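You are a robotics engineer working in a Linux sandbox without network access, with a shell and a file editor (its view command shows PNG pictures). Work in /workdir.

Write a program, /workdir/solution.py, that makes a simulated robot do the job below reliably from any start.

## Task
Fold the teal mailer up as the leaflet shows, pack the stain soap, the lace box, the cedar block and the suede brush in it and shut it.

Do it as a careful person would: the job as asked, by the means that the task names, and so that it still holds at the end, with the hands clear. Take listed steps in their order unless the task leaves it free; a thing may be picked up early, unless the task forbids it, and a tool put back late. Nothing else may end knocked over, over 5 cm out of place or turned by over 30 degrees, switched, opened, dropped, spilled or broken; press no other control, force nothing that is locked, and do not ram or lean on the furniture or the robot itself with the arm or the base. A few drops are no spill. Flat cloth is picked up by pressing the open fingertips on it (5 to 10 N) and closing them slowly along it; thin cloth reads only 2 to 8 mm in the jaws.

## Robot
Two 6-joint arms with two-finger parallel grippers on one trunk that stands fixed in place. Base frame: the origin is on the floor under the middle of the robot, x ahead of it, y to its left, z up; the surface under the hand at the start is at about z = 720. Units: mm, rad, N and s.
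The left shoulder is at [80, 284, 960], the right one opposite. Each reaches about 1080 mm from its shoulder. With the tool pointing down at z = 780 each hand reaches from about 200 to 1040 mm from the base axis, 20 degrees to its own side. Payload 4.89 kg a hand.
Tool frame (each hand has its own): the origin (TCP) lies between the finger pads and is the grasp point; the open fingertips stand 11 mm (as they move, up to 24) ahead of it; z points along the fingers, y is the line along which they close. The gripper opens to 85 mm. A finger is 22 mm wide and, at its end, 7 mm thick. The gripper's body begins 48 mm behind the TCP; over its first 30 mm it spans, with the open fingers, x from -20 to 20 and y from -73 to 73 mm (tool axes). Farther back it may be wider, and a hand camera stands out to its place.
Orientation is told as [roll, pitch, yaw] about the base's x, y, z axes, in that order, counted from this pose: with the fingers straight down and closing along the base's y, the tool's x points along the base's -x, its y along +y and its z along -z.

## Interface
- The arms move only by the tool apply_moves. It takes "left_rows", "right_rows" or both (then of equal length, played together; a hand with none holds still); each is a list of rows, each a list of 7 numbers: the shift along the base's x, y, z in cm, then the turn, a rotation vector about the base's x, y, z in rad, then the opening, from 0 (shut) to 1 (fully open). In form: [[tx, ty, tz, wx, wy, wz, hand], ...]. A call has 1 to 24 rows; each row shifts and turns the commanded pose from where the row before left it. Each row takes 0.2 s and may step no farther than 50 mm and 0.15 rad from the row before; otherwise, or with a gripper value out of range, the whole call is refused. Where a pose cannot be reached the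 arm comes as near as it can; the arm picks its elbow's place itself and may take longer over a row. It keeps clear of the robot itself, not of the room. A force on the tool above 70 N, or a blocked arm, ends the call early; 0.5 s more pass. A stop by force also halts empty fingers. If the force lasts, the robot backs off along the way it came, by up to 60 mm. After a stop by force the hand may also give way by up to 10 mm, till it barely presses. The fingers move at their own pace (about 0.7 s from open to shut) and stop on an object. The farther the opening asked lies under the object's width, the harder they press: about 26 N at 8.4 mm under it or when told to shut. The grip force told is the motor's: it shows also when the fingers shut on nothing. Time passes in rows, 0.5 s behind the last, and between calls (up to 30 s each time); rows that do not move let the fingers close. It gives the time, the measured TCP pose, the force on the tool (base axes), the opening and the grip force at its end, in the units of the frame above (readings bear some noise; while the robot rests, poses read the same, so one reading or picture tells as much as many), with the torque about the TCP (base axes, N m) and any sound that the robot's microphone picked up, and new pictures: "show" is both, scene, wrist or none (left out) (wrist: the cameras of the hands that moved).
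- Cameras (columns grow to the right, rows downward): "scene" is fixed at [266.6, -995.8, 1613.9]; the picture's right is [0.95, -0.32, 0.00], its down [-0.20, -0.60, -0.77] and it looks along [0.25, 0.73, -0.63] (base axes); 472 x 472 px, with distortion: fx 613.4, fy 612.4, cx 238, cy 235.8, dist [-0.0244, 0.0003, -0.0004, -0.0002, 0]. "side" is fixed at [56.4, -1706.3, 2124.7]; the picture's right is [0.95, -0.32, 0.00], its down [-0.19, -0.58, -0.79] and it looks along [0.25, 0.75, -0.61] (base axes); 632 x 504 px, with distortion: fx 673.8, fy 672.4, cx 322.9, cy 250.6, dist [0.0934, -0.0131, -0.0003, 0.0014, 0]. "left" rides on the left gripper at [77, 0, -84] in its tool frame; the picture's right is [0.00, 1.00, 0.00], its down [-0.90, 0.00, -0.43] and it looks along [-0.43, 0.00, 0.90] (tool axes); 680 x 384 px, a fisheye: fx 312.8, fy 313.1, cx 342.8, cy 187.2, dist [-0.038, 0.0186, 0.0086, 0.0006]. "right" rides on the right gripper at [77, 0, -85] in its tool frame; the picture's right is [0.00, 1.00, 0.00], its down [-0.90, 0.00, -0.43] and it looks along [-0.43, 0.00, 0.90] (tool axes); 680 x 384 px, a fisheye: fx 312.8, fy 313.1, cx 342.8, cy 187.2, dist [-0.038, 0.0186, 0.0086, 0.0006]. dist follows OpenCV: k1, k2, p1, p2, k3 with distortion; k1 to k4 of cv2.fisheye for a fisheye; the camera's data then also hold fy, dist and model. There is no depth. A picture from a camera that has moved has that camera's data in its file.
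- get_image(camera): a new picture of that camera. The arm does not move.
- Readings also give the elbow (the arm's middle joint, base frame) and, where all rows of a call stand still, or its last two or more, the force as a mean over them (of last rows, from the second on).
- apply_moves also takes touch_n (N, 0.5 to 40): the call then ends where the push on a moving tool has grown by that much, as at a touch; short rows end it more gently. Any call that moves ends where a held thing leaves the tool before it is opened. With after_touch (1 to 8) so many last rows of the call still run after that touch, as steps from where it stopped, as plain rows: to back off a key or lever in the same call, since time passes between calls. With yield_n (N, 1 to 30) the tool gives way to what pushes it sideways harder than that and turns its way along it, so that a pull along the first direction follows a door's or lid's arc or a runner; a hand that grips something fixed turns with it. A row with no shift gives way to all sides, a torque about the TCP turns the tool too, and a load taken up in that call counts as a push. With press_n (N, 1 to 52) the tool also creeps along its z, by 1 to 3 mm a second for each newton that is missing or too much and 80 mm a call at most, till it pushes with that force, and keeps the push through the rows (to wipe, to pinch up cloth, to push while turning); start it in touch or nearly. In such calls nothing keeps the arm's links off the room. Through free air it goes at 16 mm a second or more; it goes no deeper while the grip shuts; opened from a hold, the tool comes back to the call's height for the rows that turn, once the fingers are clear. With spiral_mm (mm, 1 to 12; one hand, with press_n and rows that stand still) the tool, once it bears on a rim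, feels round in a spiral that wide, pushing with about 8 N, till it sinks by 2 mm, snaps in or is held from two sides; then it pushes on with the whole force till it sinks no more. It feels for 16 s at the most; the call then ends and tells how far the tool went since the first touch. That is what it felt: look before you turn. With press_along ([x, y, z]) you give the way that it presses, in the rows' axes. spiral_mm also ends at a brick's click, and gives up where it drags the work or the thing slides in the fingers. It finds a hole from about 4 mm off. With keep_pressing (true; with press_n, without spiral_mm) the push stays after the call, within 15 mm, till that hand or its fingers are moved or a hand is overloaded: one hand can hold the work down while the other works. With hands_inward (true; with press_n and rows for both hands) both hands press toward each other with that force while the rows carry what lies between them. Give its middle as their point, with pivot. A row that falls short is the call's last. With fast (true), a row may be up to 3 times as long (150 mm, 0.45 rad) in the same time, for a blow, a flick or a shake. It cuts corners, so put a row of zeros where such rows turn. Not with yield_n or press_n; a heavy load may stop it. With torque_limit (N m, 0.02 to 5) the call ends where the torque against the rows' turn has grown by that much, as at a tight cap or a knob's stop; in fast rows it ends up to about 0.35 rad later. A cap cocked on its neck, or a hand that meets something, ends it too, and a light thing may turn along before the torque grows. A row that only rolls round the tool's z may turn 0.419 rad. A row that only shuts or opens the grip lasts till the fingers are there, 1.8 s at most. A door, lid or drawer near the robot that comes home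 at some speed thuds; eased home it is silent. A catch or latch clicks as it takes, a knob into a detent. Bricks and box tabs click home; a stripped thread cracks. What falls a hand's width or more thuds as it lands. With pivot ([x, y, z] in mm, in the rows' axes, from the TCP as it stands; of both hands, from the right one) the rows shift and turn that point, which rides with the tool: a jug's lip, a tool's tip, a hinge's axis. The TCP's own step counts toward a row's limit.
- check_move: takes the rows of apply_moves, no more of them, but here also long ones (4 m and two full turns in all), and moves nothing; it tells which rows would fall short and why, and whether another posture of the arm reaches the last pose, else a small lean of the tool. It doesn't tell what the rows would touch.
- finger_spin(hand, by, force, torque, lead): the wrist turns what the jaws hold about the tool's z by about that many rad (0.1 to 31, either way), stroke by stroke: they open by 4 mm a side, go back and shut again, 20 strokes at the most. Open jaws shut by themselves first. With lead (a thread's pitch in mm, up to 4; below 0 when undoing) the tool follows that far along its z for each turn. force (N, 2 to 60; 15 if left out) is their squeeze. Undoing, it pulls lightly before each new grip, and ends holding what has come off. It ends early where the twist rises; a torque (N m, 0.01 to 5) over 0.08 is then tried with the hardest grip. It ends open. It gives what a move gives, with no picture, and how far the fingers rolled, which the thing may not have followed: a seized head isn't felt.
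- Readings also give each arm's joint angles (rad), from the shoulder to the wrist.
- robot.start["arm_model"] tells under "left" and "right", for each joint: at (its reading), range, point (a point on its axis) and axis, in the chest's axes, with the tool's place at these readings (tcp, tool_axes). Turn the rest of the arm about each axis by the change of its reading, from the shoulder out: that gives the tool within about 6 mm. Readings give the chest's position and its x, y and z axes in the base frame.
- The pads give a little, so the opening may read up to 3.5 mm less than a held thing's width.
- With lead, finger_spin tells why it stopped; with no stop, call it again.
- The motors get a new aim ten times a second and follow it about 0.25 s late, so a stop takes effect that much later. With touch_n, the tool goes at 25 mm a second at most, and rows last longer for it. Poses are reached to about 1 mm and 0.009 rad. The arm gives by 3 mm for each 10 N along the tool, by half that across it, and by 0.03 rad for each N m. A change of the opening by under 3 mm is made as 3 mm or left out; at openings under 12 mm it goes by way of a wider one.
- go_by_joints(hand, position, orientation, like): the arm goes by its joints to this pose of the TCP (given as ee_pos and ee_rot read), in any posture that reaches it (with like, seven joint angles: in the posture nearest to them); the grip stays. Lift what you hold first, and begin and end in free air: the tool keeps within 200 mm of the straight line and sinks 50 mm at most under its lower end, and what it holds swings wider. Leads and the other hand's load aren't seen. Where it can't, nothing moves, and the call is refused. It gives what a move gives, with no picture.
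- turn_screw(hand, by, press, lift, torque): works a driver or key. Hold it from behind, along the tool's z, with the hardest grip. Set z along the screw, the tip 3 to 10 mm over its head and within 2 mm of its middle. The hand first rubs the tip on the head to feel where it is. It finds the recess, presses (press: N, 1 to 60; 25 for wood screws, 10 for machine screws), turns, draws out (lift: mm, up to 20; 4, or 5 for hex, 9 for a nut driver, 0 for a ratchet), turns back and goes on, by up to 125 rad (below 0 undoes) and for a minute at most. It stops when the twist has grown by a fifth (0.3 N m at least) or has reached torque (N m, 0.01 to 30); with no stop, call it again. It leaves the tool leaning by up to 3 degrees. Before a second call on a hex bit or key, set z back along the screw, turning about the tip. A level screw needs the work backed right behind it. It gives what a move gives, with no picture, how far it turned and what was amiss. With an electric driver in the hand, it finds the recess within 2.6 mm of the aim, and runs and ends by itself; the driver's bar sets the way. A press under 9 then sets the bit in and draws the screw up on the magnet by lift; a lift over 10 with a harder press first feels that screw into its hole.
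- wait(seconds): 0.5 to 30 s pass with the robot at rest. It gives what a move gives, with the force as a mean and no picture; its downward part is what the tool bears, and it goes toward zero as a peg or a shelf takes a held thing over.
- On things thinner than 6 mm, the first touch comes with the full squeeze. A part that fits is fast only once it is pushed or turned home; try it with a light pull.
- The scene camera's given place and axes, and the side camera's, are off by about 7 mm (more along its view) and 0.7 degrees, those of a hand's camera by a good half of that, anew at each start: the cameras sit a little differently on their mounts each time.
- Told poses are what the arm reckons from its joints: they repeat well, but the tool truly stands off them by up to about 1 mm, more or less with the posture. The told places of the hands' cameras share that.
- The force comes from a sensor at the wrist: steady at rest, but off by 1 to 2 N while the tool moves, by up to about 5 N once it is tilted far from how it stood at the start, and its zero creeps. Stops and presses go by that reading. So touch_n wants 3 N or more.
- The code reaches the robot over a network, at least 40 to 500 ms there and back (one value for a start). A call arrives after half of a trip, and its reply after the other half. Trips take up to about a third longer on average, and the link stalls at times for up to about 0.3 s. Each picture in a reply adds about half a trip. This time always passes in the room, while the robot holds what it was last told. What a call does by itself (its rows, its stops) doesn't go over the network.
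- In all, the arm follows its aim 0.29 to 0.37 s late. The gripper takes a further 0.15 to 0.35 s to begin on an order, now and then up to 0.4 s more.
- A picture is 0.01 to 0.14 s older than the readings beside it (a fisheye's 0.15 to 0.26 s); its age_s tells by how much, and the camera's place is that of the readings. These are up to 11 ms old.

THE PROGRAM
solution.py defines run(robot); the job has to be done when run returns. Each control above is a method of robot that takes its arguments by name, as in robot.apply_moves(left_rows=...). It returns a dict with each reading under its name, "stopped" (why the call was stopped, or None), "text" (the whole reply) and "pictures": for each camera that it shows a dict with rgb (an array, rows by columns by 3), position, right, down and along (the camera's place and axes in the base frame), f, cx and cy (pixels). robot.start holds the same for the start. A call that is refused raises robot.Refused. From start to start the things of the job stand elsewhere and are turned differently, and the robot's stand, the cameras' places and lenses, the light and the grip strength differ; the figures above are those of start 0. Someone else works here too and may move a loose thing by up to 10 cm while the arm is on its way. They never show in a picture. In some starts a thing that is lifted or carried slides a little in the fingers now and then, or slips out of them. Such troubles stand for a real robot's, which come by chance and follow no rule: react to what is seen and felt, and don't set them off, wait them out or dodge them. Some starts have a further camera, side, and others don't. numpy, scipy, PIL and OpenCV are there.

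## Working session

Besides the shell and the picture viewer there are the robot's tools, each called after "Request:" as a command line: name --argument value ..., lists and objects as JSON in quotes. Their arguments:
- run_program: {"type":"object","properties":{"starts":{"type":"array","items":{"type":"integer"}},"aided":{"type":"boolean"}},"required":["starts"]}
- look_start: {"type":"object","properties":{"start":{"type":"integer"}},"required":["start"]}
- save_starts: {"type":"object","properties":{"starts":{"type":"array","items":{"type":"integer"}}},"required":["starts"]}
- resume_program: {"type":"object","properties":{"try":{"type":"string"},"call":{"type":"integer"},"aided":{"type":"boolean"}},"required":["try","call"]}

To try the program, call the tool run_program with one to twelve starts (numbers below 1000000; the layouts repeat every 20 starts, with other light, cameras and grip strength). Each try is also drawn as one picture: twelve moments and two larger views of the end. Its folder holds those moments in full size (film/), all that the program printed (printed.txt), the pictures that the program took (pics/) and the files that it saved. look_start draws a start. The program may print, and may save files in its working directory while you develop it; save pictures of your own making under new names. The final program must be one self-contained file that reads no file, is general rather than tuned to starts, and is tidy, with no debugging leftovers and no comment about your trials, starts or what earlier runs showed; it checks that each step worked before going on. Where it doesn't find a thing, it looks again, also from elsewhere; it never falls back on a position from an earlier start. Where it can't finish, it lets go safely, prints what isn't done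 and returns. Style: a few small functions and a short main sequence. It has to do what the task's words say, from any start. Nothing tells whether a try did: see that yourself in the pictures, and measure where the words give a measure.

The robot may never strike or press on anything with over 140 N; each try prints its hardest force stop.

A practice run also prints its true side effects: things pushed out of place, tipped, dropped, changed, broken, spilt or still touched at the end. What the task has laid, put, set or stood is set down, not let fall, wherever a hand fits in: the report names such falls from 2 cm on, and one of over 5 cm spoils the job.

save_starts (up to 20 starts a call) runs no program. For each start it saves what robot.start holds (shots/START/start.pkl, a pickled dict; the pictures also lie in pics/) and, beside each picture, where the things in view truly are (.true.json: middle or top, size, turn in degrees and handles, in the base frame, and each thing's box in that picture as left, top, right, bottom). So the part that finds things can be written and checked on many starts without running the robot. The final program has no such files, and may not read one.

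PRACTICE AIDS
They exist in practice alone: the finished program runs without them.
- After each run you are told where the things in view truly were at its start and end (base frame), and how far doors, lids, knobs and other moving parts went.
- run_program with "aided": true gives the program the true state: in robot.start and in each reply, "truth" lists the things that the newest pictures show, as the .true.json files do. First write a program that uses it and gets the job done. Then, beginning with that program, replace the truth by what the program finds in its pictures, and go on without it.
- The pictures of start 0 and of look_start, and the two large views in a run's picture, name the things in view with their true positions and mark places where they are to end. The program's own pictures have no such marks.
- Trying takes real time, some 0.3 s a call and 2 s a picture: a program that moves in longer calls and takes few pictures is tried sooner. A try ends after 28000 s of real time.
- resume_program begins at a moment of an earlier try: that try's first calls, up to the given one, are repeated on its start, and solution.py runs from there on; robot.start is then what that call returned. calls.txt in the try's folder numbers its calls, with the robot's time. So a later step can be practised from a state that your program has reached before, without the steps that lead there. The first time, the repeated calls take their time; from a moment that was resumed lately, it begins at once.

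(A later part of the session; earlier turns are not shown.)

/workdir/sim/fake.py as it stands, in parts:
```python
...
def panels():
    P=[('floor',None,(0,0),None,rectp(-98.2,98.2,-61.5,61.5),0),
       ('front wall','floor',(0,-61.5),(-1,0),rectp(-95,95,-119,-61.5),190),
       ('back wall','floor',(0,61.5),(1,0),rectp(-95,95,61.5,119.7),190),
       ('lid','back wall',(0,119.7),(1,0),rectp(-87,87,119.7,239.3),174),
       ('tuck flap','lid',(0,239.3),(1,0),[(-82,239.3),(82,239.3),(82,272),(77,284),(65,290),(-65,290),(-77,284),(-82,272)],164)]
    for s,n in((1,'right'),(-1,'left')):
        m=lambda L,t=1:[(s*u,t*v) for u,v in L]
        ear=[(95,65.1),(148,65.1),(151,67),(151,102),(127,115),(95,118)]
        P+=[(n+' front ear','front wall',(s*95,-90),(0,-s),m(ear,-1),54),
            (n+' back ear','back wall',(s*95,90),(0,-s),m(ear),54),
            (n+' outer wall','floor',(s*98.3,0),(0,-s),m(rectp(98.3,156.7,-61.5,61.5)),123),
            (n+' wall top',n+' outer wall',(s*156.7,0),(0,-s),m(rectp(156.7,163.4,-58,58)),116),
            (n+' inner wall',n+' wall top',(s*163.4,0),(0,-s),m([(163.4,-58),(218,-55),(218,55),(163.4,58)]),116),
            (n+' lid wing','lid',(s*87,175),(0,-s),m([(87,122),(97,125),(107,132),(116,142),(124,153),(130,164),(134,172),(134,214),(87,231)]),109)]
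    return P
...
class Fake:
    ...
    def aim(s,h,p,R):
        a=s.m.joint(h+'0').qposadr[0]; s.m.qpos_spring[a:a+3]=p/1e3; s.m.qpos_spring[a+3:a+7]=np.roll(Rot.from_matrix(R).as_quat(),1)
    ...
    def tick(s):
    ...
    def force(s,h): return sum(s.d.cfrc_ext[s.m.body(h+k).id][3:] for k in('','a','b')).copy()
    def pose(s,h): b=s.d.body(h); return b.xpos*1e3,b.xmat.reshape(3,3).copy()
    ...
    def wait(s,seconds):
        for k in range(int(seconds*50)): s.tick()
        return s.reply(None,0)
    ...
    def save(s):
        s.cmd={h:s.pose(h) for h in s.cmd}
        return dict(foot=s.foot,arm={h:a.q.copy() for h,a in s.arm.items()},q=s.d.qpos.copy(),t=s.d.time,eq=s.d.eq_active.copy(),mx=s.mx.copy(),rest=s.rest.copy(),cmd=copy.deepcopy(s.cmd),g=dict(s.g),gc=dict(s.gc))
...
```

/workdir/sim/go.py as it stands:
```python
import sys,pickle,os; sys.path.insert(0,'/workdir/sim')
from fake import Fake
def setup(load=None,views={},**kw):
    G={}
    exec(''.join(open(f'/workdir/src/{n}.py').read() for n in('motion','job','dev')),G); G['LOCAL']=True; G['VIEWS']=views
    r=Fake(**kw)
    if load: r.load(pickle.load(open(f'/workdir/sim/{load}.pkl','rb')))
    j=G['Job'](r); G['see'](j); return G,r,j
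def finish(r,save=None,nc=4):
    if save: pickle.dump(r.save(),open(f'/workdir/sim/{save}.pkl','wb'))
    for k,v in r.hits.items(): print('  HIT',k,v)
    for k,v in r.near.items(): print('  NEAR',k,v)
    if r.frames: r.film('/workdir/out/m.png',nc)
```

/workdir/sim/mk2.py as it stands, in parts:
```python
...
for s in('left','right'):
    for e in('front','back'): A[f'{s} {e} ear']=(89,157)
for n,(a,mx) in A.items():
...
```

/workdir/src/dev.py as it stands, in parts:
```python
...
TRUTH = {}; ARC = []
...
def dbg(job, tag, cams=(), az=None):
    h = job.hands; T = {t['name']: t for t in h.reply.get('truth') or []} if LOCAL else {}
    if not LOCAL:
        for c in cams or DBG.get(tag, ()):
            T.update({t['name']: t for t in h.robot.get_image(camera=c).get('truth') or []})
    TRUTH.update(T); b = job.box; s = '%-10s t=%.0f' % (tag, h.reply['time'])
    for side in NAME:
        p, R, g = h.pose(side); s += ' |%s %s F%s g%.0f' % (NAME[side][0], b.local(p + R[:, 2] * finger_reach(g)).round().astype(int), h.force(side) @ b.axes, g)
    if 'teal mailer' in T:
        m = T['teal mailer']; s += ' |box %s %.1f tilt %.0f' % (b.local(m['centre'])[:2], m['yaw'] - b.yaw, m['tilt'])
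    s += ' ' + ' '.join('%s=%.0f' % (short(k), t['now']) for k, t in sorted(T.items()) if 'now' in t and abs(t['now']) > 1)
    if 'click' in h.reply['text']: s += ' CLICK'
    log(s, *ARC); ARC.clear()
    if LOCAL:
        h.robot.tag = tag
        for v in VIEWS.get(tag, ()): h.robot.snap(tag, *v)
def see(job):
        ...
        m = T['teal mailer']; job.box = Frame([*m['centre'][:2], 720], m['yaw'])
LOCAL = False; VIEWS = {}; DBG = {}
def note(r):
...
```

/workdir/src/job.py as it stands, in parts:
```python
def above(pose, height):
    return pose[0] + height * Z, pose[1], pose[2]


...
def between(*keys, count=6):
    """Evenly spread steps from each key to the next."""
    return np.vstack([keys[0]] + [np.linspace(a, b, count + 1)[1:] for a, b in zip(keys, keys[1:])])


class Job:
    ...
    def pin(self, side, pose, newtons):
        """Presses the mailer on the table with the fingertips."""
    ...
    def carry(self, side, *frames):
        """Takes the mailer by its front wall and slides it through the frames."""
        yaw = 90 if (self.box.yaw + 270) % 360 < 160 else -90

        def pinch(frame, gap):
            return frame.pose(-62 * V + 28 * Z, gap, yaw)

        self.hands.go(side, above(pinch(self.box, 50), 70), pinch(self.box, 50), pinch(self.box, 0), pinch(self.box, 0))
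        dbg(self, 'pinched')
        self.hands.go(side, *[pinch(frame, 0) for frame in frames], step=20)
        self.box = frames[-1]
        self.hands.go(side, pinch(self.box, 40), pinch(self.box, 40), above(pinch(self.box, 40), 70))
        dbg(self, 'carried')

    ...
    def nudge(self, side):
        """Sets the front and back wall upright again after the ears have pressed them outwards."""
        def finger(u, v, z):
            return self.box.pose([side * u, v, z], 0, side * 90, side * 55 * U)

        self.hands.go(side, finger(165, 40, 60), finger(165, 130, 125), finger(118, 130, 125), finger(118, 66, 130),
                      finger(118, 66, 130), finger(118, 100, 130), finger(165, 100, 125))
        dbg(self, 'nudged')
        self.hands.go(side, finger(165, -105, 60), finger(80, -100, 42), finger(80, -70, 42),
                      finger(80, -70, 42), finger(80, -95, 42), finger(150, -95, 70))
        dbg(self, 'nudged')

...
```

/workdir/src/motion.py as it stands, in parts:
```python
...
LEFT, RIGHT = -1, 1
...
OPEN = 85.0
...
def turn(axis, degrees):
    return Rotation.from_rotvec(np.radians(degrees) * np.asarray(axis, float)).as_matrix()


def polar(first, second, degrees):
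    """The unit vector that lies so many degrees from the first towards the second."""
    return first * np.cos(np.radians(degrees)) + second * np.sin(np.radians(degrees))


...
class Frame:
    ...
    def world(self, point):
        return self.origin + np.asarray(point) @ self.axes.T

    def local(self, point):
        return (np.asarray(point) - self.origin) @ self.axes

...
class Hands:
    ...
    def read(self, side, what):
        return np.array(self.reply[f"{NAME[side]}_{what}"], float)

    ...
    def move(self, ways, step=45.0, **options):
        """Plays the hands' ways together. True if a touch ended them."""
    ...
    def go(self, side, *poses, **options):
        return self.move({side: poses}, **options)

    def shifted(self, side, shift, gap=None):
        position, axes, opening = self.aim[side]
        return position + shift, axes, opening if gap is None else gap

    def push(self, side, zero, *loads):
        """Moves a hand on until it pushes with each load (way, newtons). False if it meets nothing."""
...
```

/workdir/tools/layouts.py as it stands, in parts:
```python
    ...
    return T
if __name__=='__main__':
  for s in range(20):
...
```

View /workdir/out/a.png

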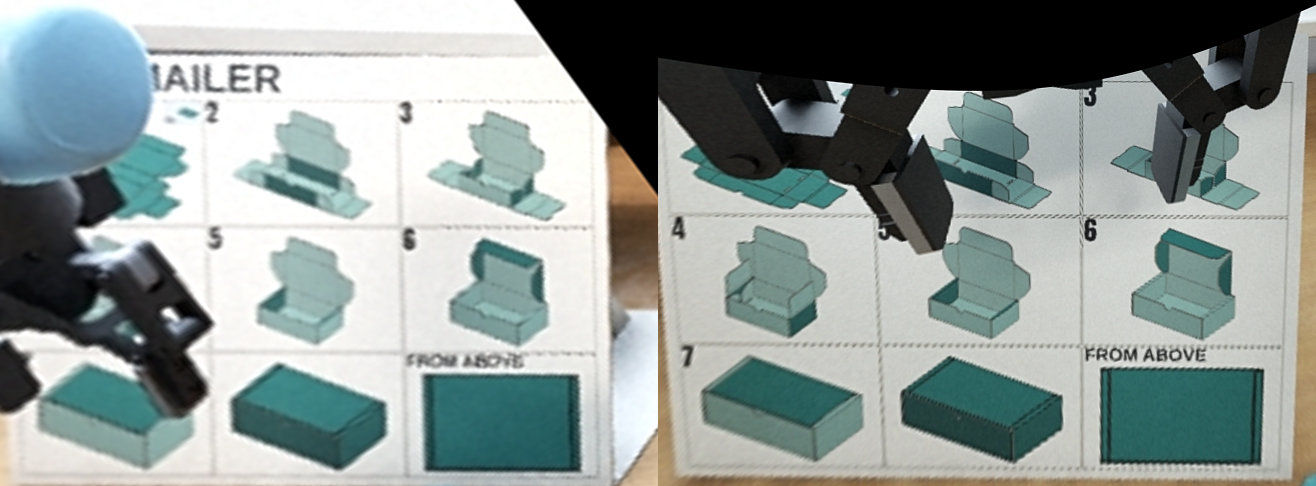

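```bash
cd /workdir && cat sim/arm.py && cat > src/lid.py <<'E'


LID_HINGE = np.array([0, 62.5, 59.7])


def lid_axes(angle):
    """Along the lid and towards its inside, with the lid tipped so far forward from upright."""
    return polar(Z, -V, angle), polar(Z, -V, angle + 90)


class Job(Job):
    def wall_grip(self, side):
        """A hold on a side wall's top, outside the lid's path."""
        return self.box.pose([side * 103, -23, 60], 44, side * 90, side * 20 * U)

    def wing(self, side, lid=3):
        hands, box = self.hands, self.box
        out, grip = side * U, self.wall_grip(-side)
        along, inside = lid_axes(lid)
        hinge = LID_HINGE + 87 * out + 30 * along

        def finger(angle, radius=31):
            face = polar(out, inside, angle - 90)
            clear = 7 * abs(face @ U) + 7 * abs(face @ V) + 1
            return box.pose(hinge + radius * polar(out, inside, angle) + clear * face, 0, side * 90,
                            55 * out + 12 * max(0, face @ inside) * inside)

        hands.move({side: [above(finger(40, 100), 40)], -side: [above(grip, 60), above(grip, 6)]})
        self.pin(-side, grip, 35)
        dbg(self, 'pinned')
        way = [finger(a) for a in range(-30, 181, 15)]
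        hands.go(side, finger(-20, 80), *way[:6])
        dbg(self, 'wing 45')
        hands.go(side, *way[6:11])
        dbg(self, 'wing 120')
        hands.go(side, *way[11:])
        dbg(self, 'wing')
        hands.wait(3)
        hands.go(side, *way[-2:6:-2], finger(60, 60), finger(50, 100))
        dbg(self, 'wing done')

    def tuck(self, side, lid=3, tuck=23):
        """Pinches the tuck flap and turns it over while leaning the lid back."""
        hands, box = self.hands, self.box

        def pinch(lid, tuck, gap=0, radius=16):
            tip = LID_HINGE + 119.6 * lid_axes(lid)[0] + radius * lid_axes(lid + tuck)[0]
            position, axes, _ = box.pose(tip, gap, side * 90, -(lid + tuck) * V)
            swing = turn(axes[:, 1], np.sign(axes[:, 1] @ box.axes @ np.cross(lid_axes(lid + tuck)[0], side * U)) * 25)
            return box.world(tip) + swing @ (position - box.world(tip)), swing @ axes, gap

        hands.go(side, above(hands.aim[side], 150), pinch(lid, tuck, 60, 90), pinch(lid, tuck, 60), pinch(lid, tuck), pinch(lid, tuck))
        dbg(self, 'tuck pinched')
        hands.go(side, *[pinch(*key) for key in between((lid, tuck), (-20, 75))], step=15)
        dbg(self, 'tuck 75')
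        hands.go(side, *[pinch(*key) for key in between((-20, 75), (-45, 130))], step=15)
        dbg(self, 'tuck 130')
        hands.wait(5)
        hands.go(side, *[pinch(*key) for key in between((-45, 130), (-25, 78))], pinch(-25, 78, 30), pinch(-25, 78, 30), pinch(-25, 78, 30, 80), step=15)
        dbg(self, 'tuck done')

    def pack(self, good, size, u, v):
        hands, box = self.hands, self.box
        _, width, height = size

        def grasp(gap):
            return good.pose(6 * Z, gap, -90)

        hands.go(LEFT, above(grasp(width + 22), 110), grasp(width + 22), grasp(width - 6), grasp(width - 6), grasp(width - 6), grasp(width - 6))
        dbg(self, 'gripped')
        lean = -12 * np.sign(v)

        def place(z, gap=width - 6):
            up = polar(Z, V, lean)
            return box.pose([u, v, 3 + width / 2 * abs(up[1])] + (6 + z) * up, gap, -90, lean * V)

        hands.go(LEFT, above(grasp(width - 6), 110), box.pose([-190, -30, 120], width - 6, -90), box.pose([u, -20, 100], width - 6, -90), place(50), place(6))
        touched = hands.go(LEFT, place(-3), step=1, touch_n=3)
        dbg(self, 'down %d' % touched)
        hands.go(LEFT, *[hands.shifted(LEFT, 0, width + 6)] * 3, place(50, width + 6), box.pose([u, -20, 100], width + 6, -90), box.pose([-190, -30, 120], width + 6, -90))
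        dbg(self, 'packed')

    def shut(self, side, lid=-20):
        """Guides the lid down with one finger on its top and one on the tuck flap, then presses it home."""
        hands, box = self.hands, self.box

        def corner(lid, tuck, back=35, front=25, lift=0):
            along, inside = lid_axes(lid)
            down, within = lid_axes(lid + tuck)
            edge = LID_HINGE + 119.6 * along + side * 15 * U + lift * Z
            rear, fore = edge - back * along - 1.5 * inside, edge + front * down - 1.5 * within
            across = rear - fore
            return box.pose((rear + fore) / 2, np.linalg.norm(across), side * 90, -np.degrees(np.arctan2(across[2], across[1])) * V)

        def behind(lid, lean):
            along, inside = lid_axes(lid)
            return box.pose(LID_HINGE + 85 * along - 1.5 * inside + side * 15 * U, OPEN, side * 90, lean * V, V)

        hands.go(side, above(behind(lid, 15), 150), above(behind(lid - 8, 15), 90), behind(lid - 8, 15), *[behind(a, b) for a, b in between((lid, 15), (20, 15), (48, 0), count=4)], step=20)
        dbg(self, 'lid 48')
        hands.go(side, corner(48, 80, 35, 38), corner(50, 100, 35, 34), corner(55, 118, 35, 28), step=5)
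        dbg(self, 'corner')
        hands.go(side, *[corner(a, 118, 35, 28) for a in (60, 65, 70)], step=5)
        dbg(self, 'entered')
        hands.go(side, corner(75, 110, 35, 22), step=5)
        dbg(self, 'in')

        def top(z):
            return box.pose([side * 15, -35, z], 50, side * 90, 0 * V, V)

        hands.go(side, top(88), top(88), top(66), step=5)
        zero = hands.force(side)
        dbg(self, 'down')
        hands.push(side, zero, (-Z, 15))
        dbg(self, 'home')
        hands.go(side, top(160))
        dbg(self, 'shut')
E
sed -i 's#src/job.py src/dev.py#src/job.py src/lid.py src/dev.py#' mk
sed -i "s/('motion','job','dev')/('motion','job','lid','dev')/" sim/go.py
cat > sim/mk3.py <<'E'
from go import *
import numpy as np
GOODS={'soap':((448,200,730),-85,(72,42,18)),'lace':((522,210,730),-91,(70,40,17)),'cedar':((596,205,730),-85,(70,40,17)),'brush':((670,215,730),-91,(75,30,17))}
if __name__=='__main__':
    G,r,j=setup(pos=(500,-80),goods=GOODS); r.foot=500+230
    A={'front wall':(89,135,80),'back wall':(89,136,80),'lid':(3,15,3),'tuck flap':(23,55,23)}
    for s in('left','right'):
        for e in('front','back'): A[f'{s} {e} ear']=(90,157,89)
        A[f'{s} outer wall']=(90,95,50);A[f'{s} wall top']=(86,90,50);A[f'{s} inner wall']=(94,123,70)
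        r.d.eq_active[r.m.equality(s).id]=1
    for n,(a,mx,rest) in A.items():
        i=r.hn.index(n); r.d.qpos[r.hq[i]]=np.radians(a); r.rest[i]=rest; r.mx[i]=mx
    for i in range(50): r.tick()
    h=j.hands; h.move({s:[j.rest(s)] for s in(-1,1)}); G['dbg'](j,'x'); finish(r,'s4')
E
cat > sim/t4.py <<'E'
from go import *
from mk3 import GOODS
V2=[(0,0,(0,0,120),.9),(90,0,(0,0,120),.9)]
G,r,j=setup('s4',goods=GOODS,views={k:V2 for k in('wing 45','wing','tuck pinched','tuck 130')})
try: j.wing(1); j.hands.go(-1,j.hands.shifted(-1,60*G['Z'])); j.wing(-1); j.tuck(-1)
finally: finish(r,'s5',4)
E
sed -i "s/    s += ' ' + ' '.join('%s=%.0f' % (short(k), t\['now'\]) for k, t in sorted(T.items()) if 'now' in t and abs(t\['now'\]) > 1)/    s += ' ' + ' '.join('%s=%.0f' % (short(k), t['now']) for k, t in sorted(T.items()) if 'now' in t and abs(t['now']) > 1 and (not ONLY or short(k) in ONLY))/; s/^LOCAL = False; VIEWS = {}; DBG = {}/LOCAL = False; VIEWS = {}; DBG = {}; ONLY = ()/" src/dev.py
sed -i "s/^try: j.wing(1)/G['ONLY']=('LID','TF','LLW','RLW','BW')\ntry: j.wing(1)/" sim/t4.py
sim/r mk3.py; sim/r t4.py
```

```text
import pickle,numpy as np
from scipy.spatial.transform import Rotation as Rot
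M=pickle.load(open('/workdir/shots/7/start.pkl','rb'))['arm_model']
def rod(a,t):
    K=np.array([[0,-a[2],a[1]],[a[2],0,-a[0]],[-a[1],a[0],0]]); return np.eye(3)+np.sin(t)*K+(1-np.cos(t))*K@K
class Arm:
    def __init__(s,h):
        m=M[h]; I=[0,1,3,4,5,6]; o=np.array([0,0,960.])
        s.q0=np.array(m['at'])[I]; s.lim=np.array(m['range'])[I]; s.P=np.array(m['point'])[I]+o; s.A=np.array(m['axis'])[I]; s.A/=np.linalg.norm(s.A,axis=1)[:,None]
        s.tcp=np.array(m['tcp'])+o; s.R=Rot.from_matrix(np.array(m['tool_axes']).T).as_matrix(); s.q=s.q0.copy()
    def fk(s,q):
        R=np.eye(3); t=np.zeros(3); P=[]; A=[]
        for p,a,d in zip(s.P,s.A,q-s.q0):
            P.append(R@p+t); A.append(R@a); r=rod(a,d); t=t+R@(p-r@p); R=R@r
        return R@s.tcp+t,R@s.R,np.array(P),np.array(A)
    def ik(s,p,R,n=12):
        for i in range(n):
            t,r,P,A=s.fk(s.q); e=np.r_[p-t,200*Rot.from_matrix(R@r.T).as_rotvec()]
            if np.linalg.norm(e)<.05: break
            J=np.r_[np.cross(A,t-P).T,200*A.T]; d=J.T@np.linalg.solve(J@J.T+25*np.eye(6),e)
            s.q=np.clip(s.q+d*min(1,.3/abs(d).max()),*s.lim.T)
        s.pts=(t,r,P,A); return np.linalg.norm(e)
    def spheres(s):
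        t,r,P,A=s.pts; w=t-242*r[:,2]; L=lambda a,b,n,rad:[(*(a+(b-a)*k),rad) for k in np.linspace(0,1,n)]
        return np.array(L(P[2],P[3],12,42)+L(P[3]-(P[4]-P[3])*.4,P[4],4,42)+L(P[4]-(w-P[4])*.5,w,4,42)+L(w-50*r[:,2],w+95*r[:,2],4,42))
x          t=3 | [-0.  0.] 0.0 BW=89 FW=89 LBE=90 LFE=90 LIW=94 LOW=90 LWT=85 LID=3 RBE=90 RFE=90 RIW=94 ROW=90 RWT=85 TF=23
pinned     t=9 | [ 0.1 -0. ] 0.0 BW=89 LID=3 TF=22
wing 45    t=11 | [ 0.5 -0.8] -0.4 BW=92 LLW=-2 LID=7 RLW=24 TF=22
wing 120   t=13 | [ 0.7 -0.9] -0.4 BW=92 LID=2 RLW=122 TF=22
wing       t=14 | [ 0.9 -0.4] -0.1 BW=82 LID=-7 RLW=144 TF=22
wing done  t=19 | [1.8 1. ] 0.6 BW=83 LID=2 RLW=81 TF=22
pinned     t=24 | [3.4 1.2] 0.6 BW=83 LID=2 RLW=80 TF=21
wing 45    t=26 | [3.1 0.5] 0.9 BW=92 LLW=19 LID=8 RLW=81 TF=21
wing 120   t=28 | [2.9 0.4] 0.9 tilt 1 BW=92 LLW=113 LID=4 RLW=81 TF=21
wing       t=29 | [2.8 1. ] 0.6 BW=83 LLW=145 LID=-6 RLW=81 TF=21
wing done  t=34 | [1.9 2.3] -0.1 BW=83 LLW=81 LID=2 RLW=80 TF=21
tuck pinched t=37 | [1.3 2.4] -0.1 BW=83 LLW=81 LID=3 RLW=80 TF=44
tuck 75    t=39 | [1.  2.5] -0.2 BW=83 LLW=80 LID=-7 RLW=80 TF=40
tuck 130   t=41 | [0.6 2.7] -0.3 BW=82 LLW=80 LID=-30 RLW=80 TF=38
tuck done  t=49 | [-0.9  3.4] -0.6 BW=83 LLW=80 LID=-3 RLW=80 TF=30
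  HIT ('pinned', 'left acoup', 'left lid wing') 0.8
  HIT ('wing 45', 'left acoup', 'left lid wing') 0.5
  HIT ('pinned', 'left lid wing', 'left bfol') 0.2
  HIT ('pinned', 'right blink', 'right lid wing') 1.1
  HIT ('wing 45', 'right blink', 'right lid wing') 1.0
  HIT ('tuck pinched', 'tuck flap', 'left afol') 3.7
  NEAR ('tuck 75', 'left arm-table') -24.8
  NEAR ('tuck 130', 'left arm-table') -24.8
```

View /workdir/out/m.png

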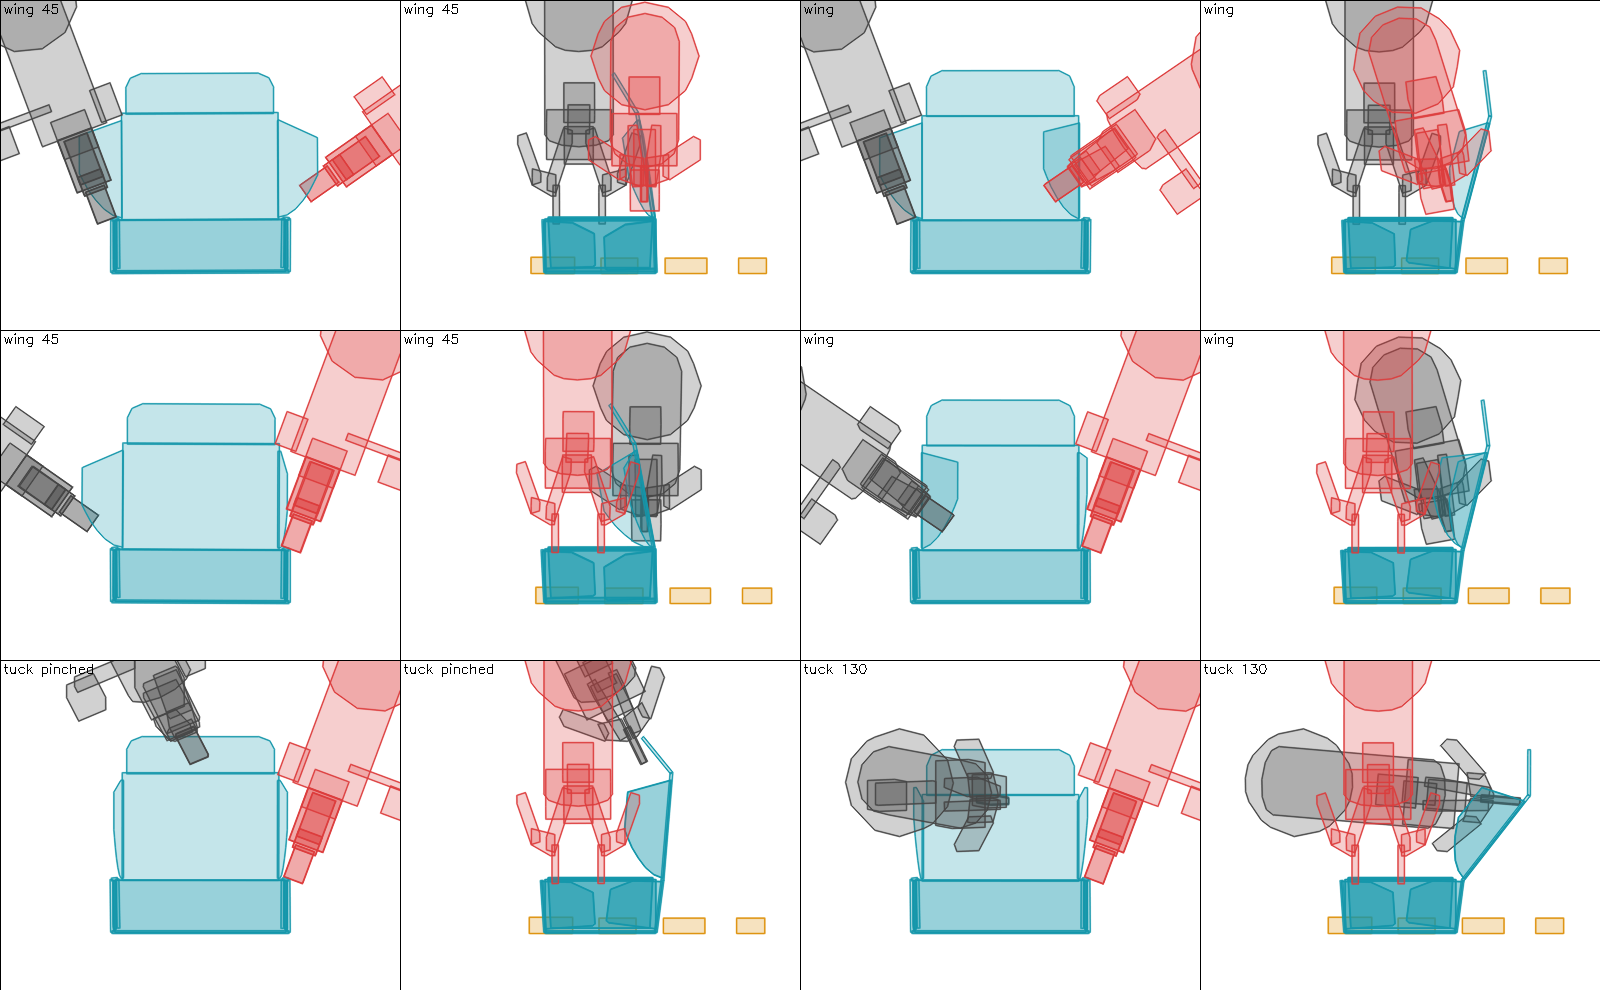

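```bash
cd /workdir && python3 - <<'E'
s=open('src/lid.py').read()
s=s.replace("pinch(lid, tuck, 60, 90), pinch(lid, tuck, 60), pinch(lid, tuck), pinch(lid, tuck))","pinch(lid - 3, tuck, OPEN, 90), pinch(lid - 3, tuck, OPEN), pinch(lid - 3, tuck), pinch(lid, tuck), pinch(lid, tuck))")
s=s.replace("(-45, 130)","(-42, 115)").replace("(-25, 78)","(-22, 68)").replace("pinch(-25, 78,","pinch(-22, 68,")
s=s.replace("[side * 103, -23, 60], 44","[side * 103, -28, 60], 36")
open('src/lid.py','w').write(s)
E
sim/r t4.py | tail -12
cat > exp/g1.py <<'E'
DBG={k:['scene','left'] for k in ('wing 45','wing 120','wing','wing done','tuck pinched','tuck 75','tuck 130','tuck done')}
ONLY=('LID','TF','LLW','RLW','BW','FW')
def run(robot):
    j=Job(robot); see(j); h=j.hands
    j.wing(1); h.go(-1,h.shifted(-1,60*Z)); j.wing(-1); j.tuck(-1)
    h.move({LEFT:[h.shifted(LEFT,60*Z),j.rest(LEFT)],RIGHT:[h.shifted(RIGHT,60*Z),j.rest(RIGHT)]})
    dbg(j,'end',('scene','left','right'))
E
./mk g1
```

```text
wing 120   t=28 | [2.7 0.2] 1.2 tilt 1 BW=92 LLW=114 LID=5 RLW=79 TF=21
wing       t=29 | [2.5 0.9] 0.8 BW=82 LLW=142 LID=-8 RLW=79 TF=21
wing done  t=34 | [1.8 2.6] -0.0 BW=83 LLW=79 LID=2 RLW=79 TF=21
tuck pinched t=37 | [0.2 2.1] 0.1 BW=87 LLW=79 LID=8 RLW=78 TF=21
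tuck 75    t=39 | [0.1 2.9] -0.3 BW=83 LLW=79 LID=-9 RLW=78 TF=72
tuck 130   t=41 | [-0.   2.9] -0.3 BW=84 LLW=79 LID=-33 RLW=78 TF=113
tuck done  t=49 | [-1.2  2.8] -0.5 BW=88 LLW=78 LID=-6 RLW=78 TF=57
  HIT ('pinned', 'left acoup', 'left lid wing') 0.3
  HIT ('wing 45', 'left acoup', 'left lid wing') 0.3
  HIT ('pinned', 'left lid wing', 'left bfol') 0.2
  HIT ('wing 45', 'right blink', 'right lid wing') 0.4
  HIT ('tuck 130', 'left blink', 'tuck flap') 0.2
```

Request:
resume_program --try "030_start13" --call 200 --aided true

```text
start 13: the program ran to its end; ended at 426 s after 57 calls; force stops 0; side effects: none; picture: runs/031_start13/film.png
truly, at the start (base frame, mm): teal mailer middle [578.0, -114.0, 721.0], turned -118.0 degrees; stain soap middle [527.0, 296.0, 738.0], turned -85.0 degrees; teal mailer inside top [582.0, -116.0, 723.0], turned -118.0 degrees; lace box middle [601.0, 307.0, 737.0], turned -91.0 degrees; cedar block middle [675.0, 302.0, 737.0], turned -85.0 degrees; suede brush middle [749.0, 313.0, 737.0], turned -91.0 degrees; teal mailer lid middle [737.0, -197.0, 721.0], turned to 0.0 degrees (shut 90.0, open 0.0); teal mailer back wall middle [659.0, -156.0, 721.0], turned to -0.0 degrees (shut 90.0, open 0.0); teal mailer right lid wing middle [688.0, -294.0, 721.0], turned to 0.0 degrees (shut 90.0, open 0.0); teal mailer tuck flap middle [813.0, -237.0, 721.0], turned to -0.0 degrees (shut 90.0, open 0.0); teal mailer left lid wing middle [789.0, -102.0, 721.0], turned to 0.0 degrees (shut 90.0, open 0.0); teal mailer right back ear middle [601.0, -264.0, 721.0], turned to 0.0 degrees (shut 90.0, open 0.0); teal mailer left back ear middle [714.0, -47.0, 721.0], turned to 0.0 degrees (shut 90.0, open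 0.0); leaflet middle [958.0, -92.0, 853.0], turned -88.0 degrees; teal mailer right outer wall middle [519.0, -227.0, 721.0], turned to 0.0 degrees (shut 90.0, open 0.0); goods board middle [638.0, 305.0, 724.0], turned -88.0 degrees
truly, at the end (base frame, mm): teal mailer middle [569.0, -80.0, 721.0], turned -92.0 degrees; stain soap middle [527.0, 296.0, 738.0], turned -85.0 degrees; teal mailer inside top [573.0, -80.0, 723.0], turned -92.0 degrees; lace box middle [601.0, 307.0, 737.0], turned -91.0 degrees; cedar block middle [675.0, 302.0, 737.0], turned -85.0 degrees; suede brush middle [749.0, 313.0, 737.0], turned -91.0 degrees; teal mailer right lid wing middle [627.0, -167.0, 844.0], turned to 97.5 degrees (shut 90.0, open 0.0); teal mailer left lid wing middle [633.0, 2.0, 844.0], turned to 95.9 degrees (shut 90.0, open 0.0); teal mailer right wall top middle [566.0, -175.0, 780.0], turned to 85.3 degrees (shut 90.0, open 0.0); teal mailer left wall top middle [573.0, 15.0, 780.0], turned to 84.3 degrees (shut 90.0, open 0.0); teal mailer right outer wall middle [565.0, -179.0, 751.0], turned to 89.5 degrees (shut 90.0, open 0.0); teal mailer left outer wall middle [573.0, 18.0, 751.0], turned to 89.5 degrees (shut 90.0, open 0.0); teal mailer left front ear middle [539.0, 16.0, 749.0], turned to 89.5 degrees (shut 90.0, open 0.0); teal mailer right front ear middle [531.0, -174.0, 749.0], turned to 89.5 degrees (shut 90.0, open 0.0); teal mailer right inner wall middle [566.0, -171.0, 752.0], turned to 94.0 degrees (shut 90.0, open 0.0); teal mailer left inner wall middle [573.0, 11.0, 752.0], turned to 94.9 degrees (shut 90.0, open 0.0)
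truly, parts that move: teal mailer lid turns from 90 (shut) to 0 (open) degrees: 0 at the start, -36.2 to 16.3 on the way, -18.3 at the end; teal mailer back wall turns from 90 (shut) to 0 (open) degrees: -0 at the start, -0 to 136.8 on the way, 89.3 at the end; teal mailer right lid wing turns from 90 (shut) to 0 (open) degrees: 0 at the start, 0 to 172 on the way, 97.5 at the end; teal mailer tuck flap turns from 90 (shut) to 0 (open) degrees: -0 at the start, -0 to 113.2 on the way, 65.9 at the end; teal mailer left lid wing turns from 90 (shut) to 0 (open) degrees: 0 at the start, 0 to 169.6 on the way, 95.9 at the end; teal mailer right back ear turns from 90 (shut) to 0 (open) degrees: 0 at the start, -3.5 to 157.7 on the way, 89.5 at the end; teal mailer left back ear turns from 90 (shut) to 0 (open) degrees: 0 at the start, -3.5 to 157.2 on the way, 89.5 at the end; teal mailer right outer wall turns from 90 (shut) to 0 (open) degrees: 0 at the start, 0 to 90.6 on the way, 89.5 at the end
```

```bash
cd /workdir && ./lg 031; tail -3 runs/031_start13/calls.txt
```

```text
/workdir/runs/031_start13
pinned t=365 |l [-101 -27 58] F[0.2 -4. 34.6] g38 |r [170 4 128] F[-0.1 -2.5 -1.4] g0 
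wing 45 t=368 |l [-101 -27 58] F[-0.9 -4.8 34.5] g38 |r [118 46 89] F[0.9 0.7 -1.2] g0 |box [1.1 -2. ] -2.0 RLW=24
wing 120 t=370 |l [-102 -27 58] F[-3.2 -4.6 34.4] g38 |r [81 27 88] F[2.8 -3.1 -1.6] g0 |box [1.1 -2. ] -1.0 tilt 1 RLW=120
wing t=372 |l [-102 -27 58] F[-2. -4.2 34.6] g38 |r [56 51 90] F[1.6 -6. -1.9] g0 |box [0. -1.] -1.0 tilt 1 LID=-2 RLW=172
wing done t=379 |l [-102 -26 58] F[-0.1 -3.5 31.9] g38 |r [159 -9 86] F[-0.6 -2.1 -1.6] g0 |box [0. 0.] -1.0 RLW=98
pinned t=390 |l [-171 5 127] F[2.1 -0.4 -1. ] g0 |r [103 -28 58] F[-0.2 -5.6 32.6] g38 
wing 45 t=393 |l [-118 47 89] F[0.3 3. -0.8] g0 |r [103 -28 58] F[1. -5.6 33. ] g38 |box [-1. -1.] 0.0 tilt 1 LLW=26 RLW=98
wing 120 t=395 |l [-83 29 89] F[-2.2 0.2 -0.2] g0 |r [104 -28 58] F[2.6 -5.5 32.7] g38 |box [0. -1.] 0.0 tilt 2 LLW=113 RLW=98
wing t=397 |l [-57 52 90] F[-0.4 -3.2 -1.1] g0 |r [104 -28 58] F[2.9 -4.6 32.3] g38 |box [-0. 1.] 0.0 tilt 2 LLW=170
wing done t=404 |l [-160 -8 85] F[2.1 -0. -0.8] g0 |r [103 -27 58] F[0.1 -4.3 32.3] g38 |box [-0. 1.] -1.0 LLW=96 RLW=98
tuck pinched t=408 |l [0 50 193] F[1.1 -0.8 -0.1] g3 |r [103 -27 58] F[-0.1 -4.4 32.2] g38 |box [-0. 1.] 0.0 FW=90 LLW=96 LID=4 RLW=98 TF=23
tuck 75 t=410 |l [0 89 183] F[1. -4.2 1.8] g3 |r [103 -27 58] F[-1.1 -4.2 32.1] g38 |box [-0. 1.] 0.0 FW=90 LLW=96 LID=-12 RLW=98 TF=72
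tuck 130 t=413 |l [0 127 156] F[1.1 -1.4 5.1] g3 |r [103 -27 58] F[-0.7 -4.2 32.3] g38 |box [-0. 1.] 0.0 FW=90 LLW=96 LID=-35 RLW=98 TF=113
tuck done t=423 |l [-1 50 226] F[0.8 -0.8 -0.9] g30 |r [103 -27 58] F[-0.4 -4. 31.8] g38 |box [-0. 1.] 0.0 FW=90 LLW=96 LID=-18 RLW=98 TF=66
end t=426 |l [-231 -27 169] F[0.1 -0.4 -0.5] g85 |r [230 -12 171] F[-0.3 -0.3 -0.7] g85 |box [-0. 1.] 0.0 LLW=96 RLW=98
255 425.7 s get_image
256 425.9 s get_image
257 426.1 s get_image
```

View /workdir/runs/031_start13/film.png

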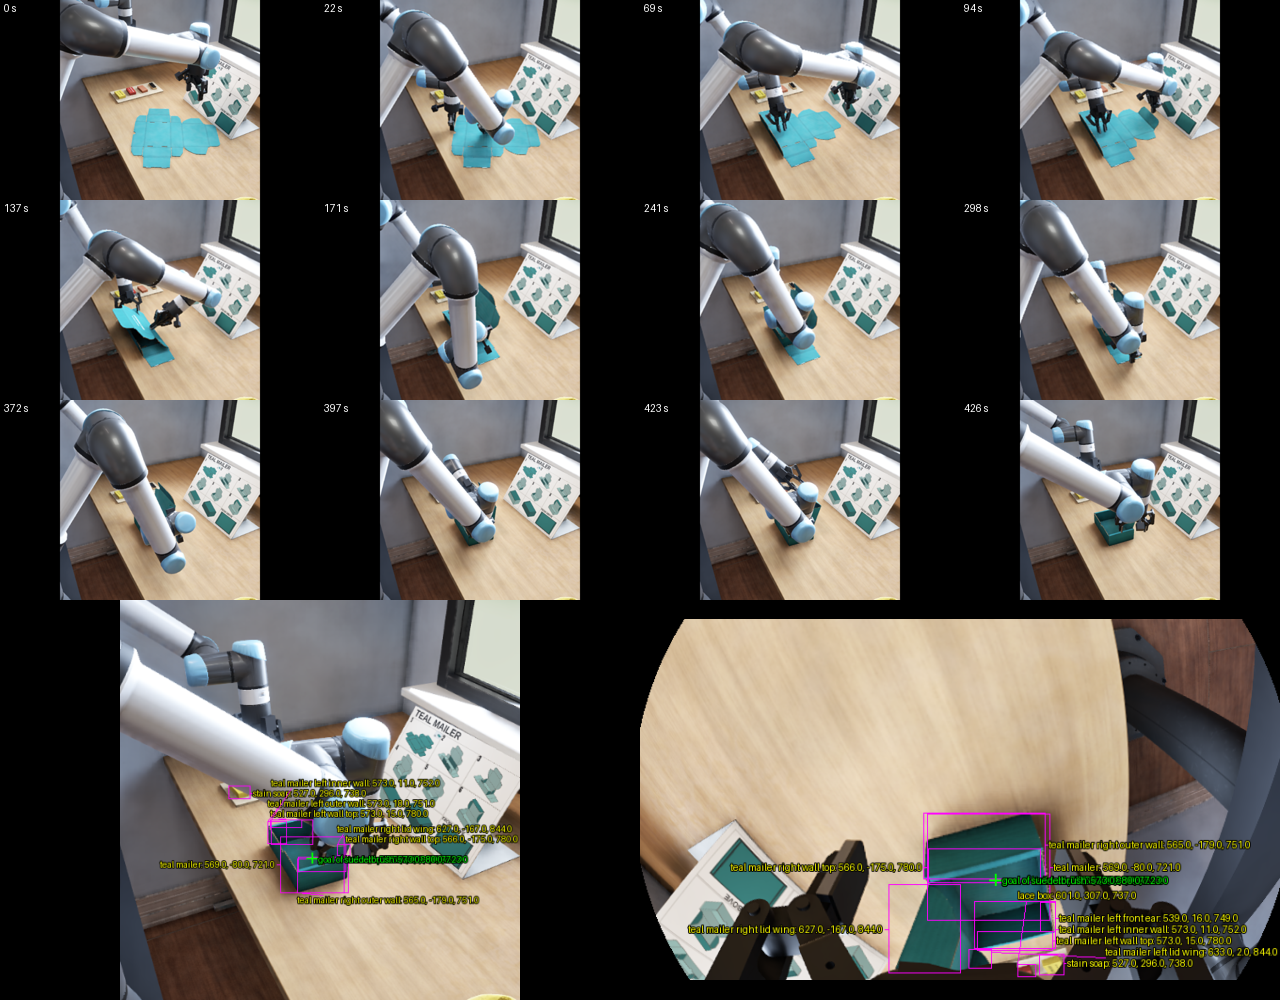

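```bash
cd /workdir && python3 - <<'E'
s=open('sim/mk3.py').read()
s=s.replace("'lid':(3,15,3),'tuck flap':(23,55,23)}","'lid':(-18,35,-19),'tuck flap':(66,113,66),'left lid wing':(95,170,95),'right lid wing':(95,170,95)}").replace("'s4'","'s5'").replace("(89,136,80)","(89,136,90)").replace("(89,135,80)","(89,136,90)")
open('sim/mk4.py','w').write(s)
s=open('src/dev.py').read()
s=s.replace("    if 'click' in h.reply","    if tag in ('packed', 'shut', 'end'): s += ' ' + ' '.join('%s%s%.0f' % (k[:5], b.local(t['centre']).round().astype(int), (t['yaw'] - b.yaw + 90) % 180 - 90) for k, t in TRUTH.items() if k.split()[-1] in ('soap', 'lace', 'cedar', 'brush', 'box', 'block') and abs(b.local(t['centre'])[0]) < 120)\n    if 'click' in h.reply")
open('src/dev.py','w').write(s)
s=open('src/lid.py').read()
s=s.replace("return good.pose(6 * Z, gap, -90)","return good.pose(7 * Z, gap, -90)").replace("(6 + z) * up","(7 + z) * up")
open('src/lid.py','w').write(s)
E
cat > sim/t5.py <<'E'
from go import *
from mk3 import GOODS
V2=[(90,0,(0,0,120),.9)]
G,r,j=setup('s5',goods=GOODS,views={k:V2 for k in('down 1','down 0','lid 48','corner','entered','in','down','home')})
G['ONLY']=('LID','TF','LLW','RLW','BW'); h=j.hands
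try:
    g=j.wall_grip(1); h.go(1,G['above'](g,60)); j.pin(1,g,35)
    for n,u,v in(('soap',38,29),('cedar',-38,29),('brush',38,-22),('lace',-38,-23)):
        p,y,sz=GOODS[n]; j.pack(G['Frame']([p[0],p[1],720],y),sz,u,v)
    pickle.dump(r.save(),open('s6.pkl','wb'))
    j.shut(-1)
finally: finish(r,None,4)
E
sim/r mk4.py; sim/r t5.py
```

```text
x          t=3 | [-0.  0.] 0.0 BW=89 FW=89 LBE=90 LFE=90 LIW=94 LLW=95 LOW=90 LWT=85 LID=-20 RBE=90 RFE=90 RIW=94 RLW=95 ROW=90 RWT=85 TF=66
gripped    t=10 | [-0.2 -0.1] -0.1 BW=89 LLW=94 LID=-21 RLW=94 TF=65
down 1     t=16 | [-1.1 -0. ] -0.2 BW=88 LLW=94 LID=-25 RLW=94 TF=65
   STOP force
  HIT ('gripped', 'left box2', 'right box2') 17.3
  HIT ('gripped', 'lid', 'left afol') 2.5
  HIT ('down 1', 'lid', 'left afol') 0.5
  HIT ('down 1', 'left box2', 'right box2') 70.4
    p,y,sz=GOODS[n]; j.pack(G['Frame']([p[0],p[1],720],y),sz,u,v)
Failed: force
```

View /workdir/out/m.png

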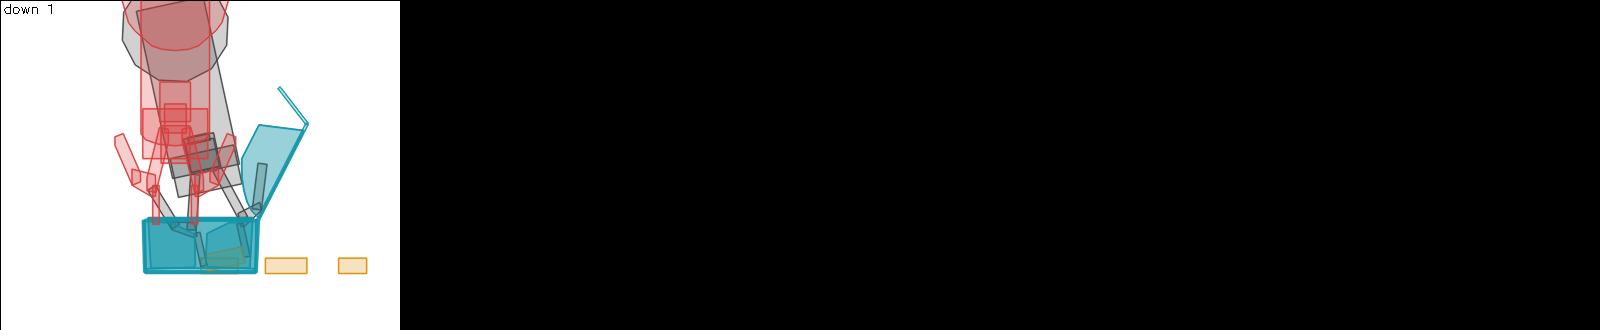

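```bash
cd /workdir && python3 - <<'E'
s=open('src/lid.py').read()
a=s.index("    def pack("); b=s.index("    def shut(")
s=s[:a]+'''    def pack(self, good, size, u, v):
        hands, box = self.hands, self.box
        _, width, height = size
        shut, loose = width - 6, width + 6

        def grasp(gap):
            position, axes, _ = good.pose(8 * Z, width, -90)
            return position, axes, gap

        hands.go(LEFT, above(grasp(width + 22), 110), above(grasp(width + 22), 2), grasp(shut), grasp(shut), grasp(shut), grasp(shut))
        dbg(self, 'gripped')
        lean = -20 if v > 0 else 12

        def place(z, gap):
            up = polar(Z, V, lean)
            position, axes, _ = box.pose([u, v - z * (v > 0) / 3, 3 + z + width / 2 * abs(up[1])] + 8 * up, width, -90, lean * V)
            return position, axes, gap

        def way(gap):
            return box.pose([-190, -45, 110], gap, -90), box.pose([u, -40, 95], gap, -90), place(45, gap)

        hands.go(LEFT, above(grasp(shut), 100), *way(shut), place(4, shut))
        touched = hands.go(LEFT, place(-2, shut), step=1, touch_n=3)
        dbg(self, 'down %d' % touched)
        hands.go(LEFT, *[hands.shifted(LEFT, Z, loose)] * 4, *way(loose)[::-1])
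        dbg(self, 'packed')

'''+s[b:]
open('src/lid.py','w').write(s)
s=open('sim/t5.py').read()
s=s.replace("    g=j.wall_grip(1); h.go(1,G['above'](g,60)); j.pin(1,g,35)\n","").replace("    j.shut(-1)","    g=j.wall_grip(1); h.go(1,G['above'](g,60)); j.pin(1,g,35)\n    j.shut(-1)").replace("38,29","38,30").replace("38,-22","38,-22").replace("-38,-23","-38,-25")
open('sim/t5.py','w').write(s)
E
sim/r t5.py
```

```text
gripped    t=6 | [-0.  0.] 0.0 BW=89 LLW=95 LID=-20 RLW=95 TF=66
down 1     t=11 | [-0.  0.] 0.0 BW=89 LLW=94 LID=-21 RLW=94 TF=65
packed     t=15 | [-0.  0.] 0.0 BW=89 LLW=94 LID=-21 RLW=94 TF=65 soap[38 29 12]0
gripped    t=17 | [-0.  0.] 0.0 BW=89 LLW=94 LID=-21 RLW=94 TF=65
down 1     t=22 | [-0.  0.] -0.0 BW=88 LLW=94 LID=-21 RLW=94 TF=64
packed     t=26 | [-0.  0.] -0.0 BW=88 LLW=94 LID=-21 RLW=94 TF=64 soap[38 29 12]0 cedar[-38  30  11]-0
gripped    t=29 | [-0.  0.] -0.0 BW=88 LLW=94 LID=-21 RLW=94 TF=64
down 1     t=34 | [-0.  0.] -0.0 BW=88 LLW=93 LID=-21 RLW=93 TF=64
packed     t=37 | [-0.  0.] -0.0 BW=88 LLW=93 LID=-21 RLW=93 TF=63 soap[38 29 12]0 cedar[-38  30  11]-0 brush[ 38 -21  11]-0
gripped    t=40 | [-0.  0.] -0.0 BW=88 LLW=93 LID=-21 RLW=93 TF=63
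down 1     t=45 | [-0.  0.] -0.0 BW=88 LLW=93 LID=-21 RLW=93 TF=63
packed     t=47 | [-0.  0.] -0.0 BW=88 LLW=93 LID=-21 RLW=93 TF=63 soap[38 29 12]0 lace[-39 -24  11]-0 cedar[-38  30  11]-0 brush[ 38 -21  11]-0
lid 48     t=59 | [-1.   0.1] 0.0 BW=92 LLW=92 LID=-2 RLW=92 TF=118
corner     t=61 | [-1.5  0.2] -0.0 BW=92 LLW=92 LID=-22 RLW=92 TF=80
entered    t=63 | [-1.8  0.2] -0.0 BW=92 LLW=92 LID=-23 RLW=92 TF=79
in         t=64 | [-2.   0.2] -0.0 BW=92 LLW=92 LID=-23 RLW=92 TF=79
down       t=66 | [-2.5  0.3] -0.1 BW=92 LLW=92 LID=-23 RLW=92 TF=79
home       t=73 | [-5.1  0.5] -0.3 BW=91 LLW=91 LID=-23 RLW=91 TF=79
shut       t=74 | [-5.2  0.5] -0.3 BW=91 LLW=91 LID=-23 RLW=91 TF=79 soap[33 29 12]-0 lace[-43 -24  11]-0 cedar[-42  31  11]-0 brush[ 33 -21  11]-1
  HIT ('packed', 'tuck flap', 'left afol') 1.1
  HIT ('lid 48', 'tuck flap', 'left afol') 1.2
  HIT ('lid 48', 'left acoup', 'tuck flap') 1.1
  NEAR ('gripped', 'left arm-card') 13.8
```

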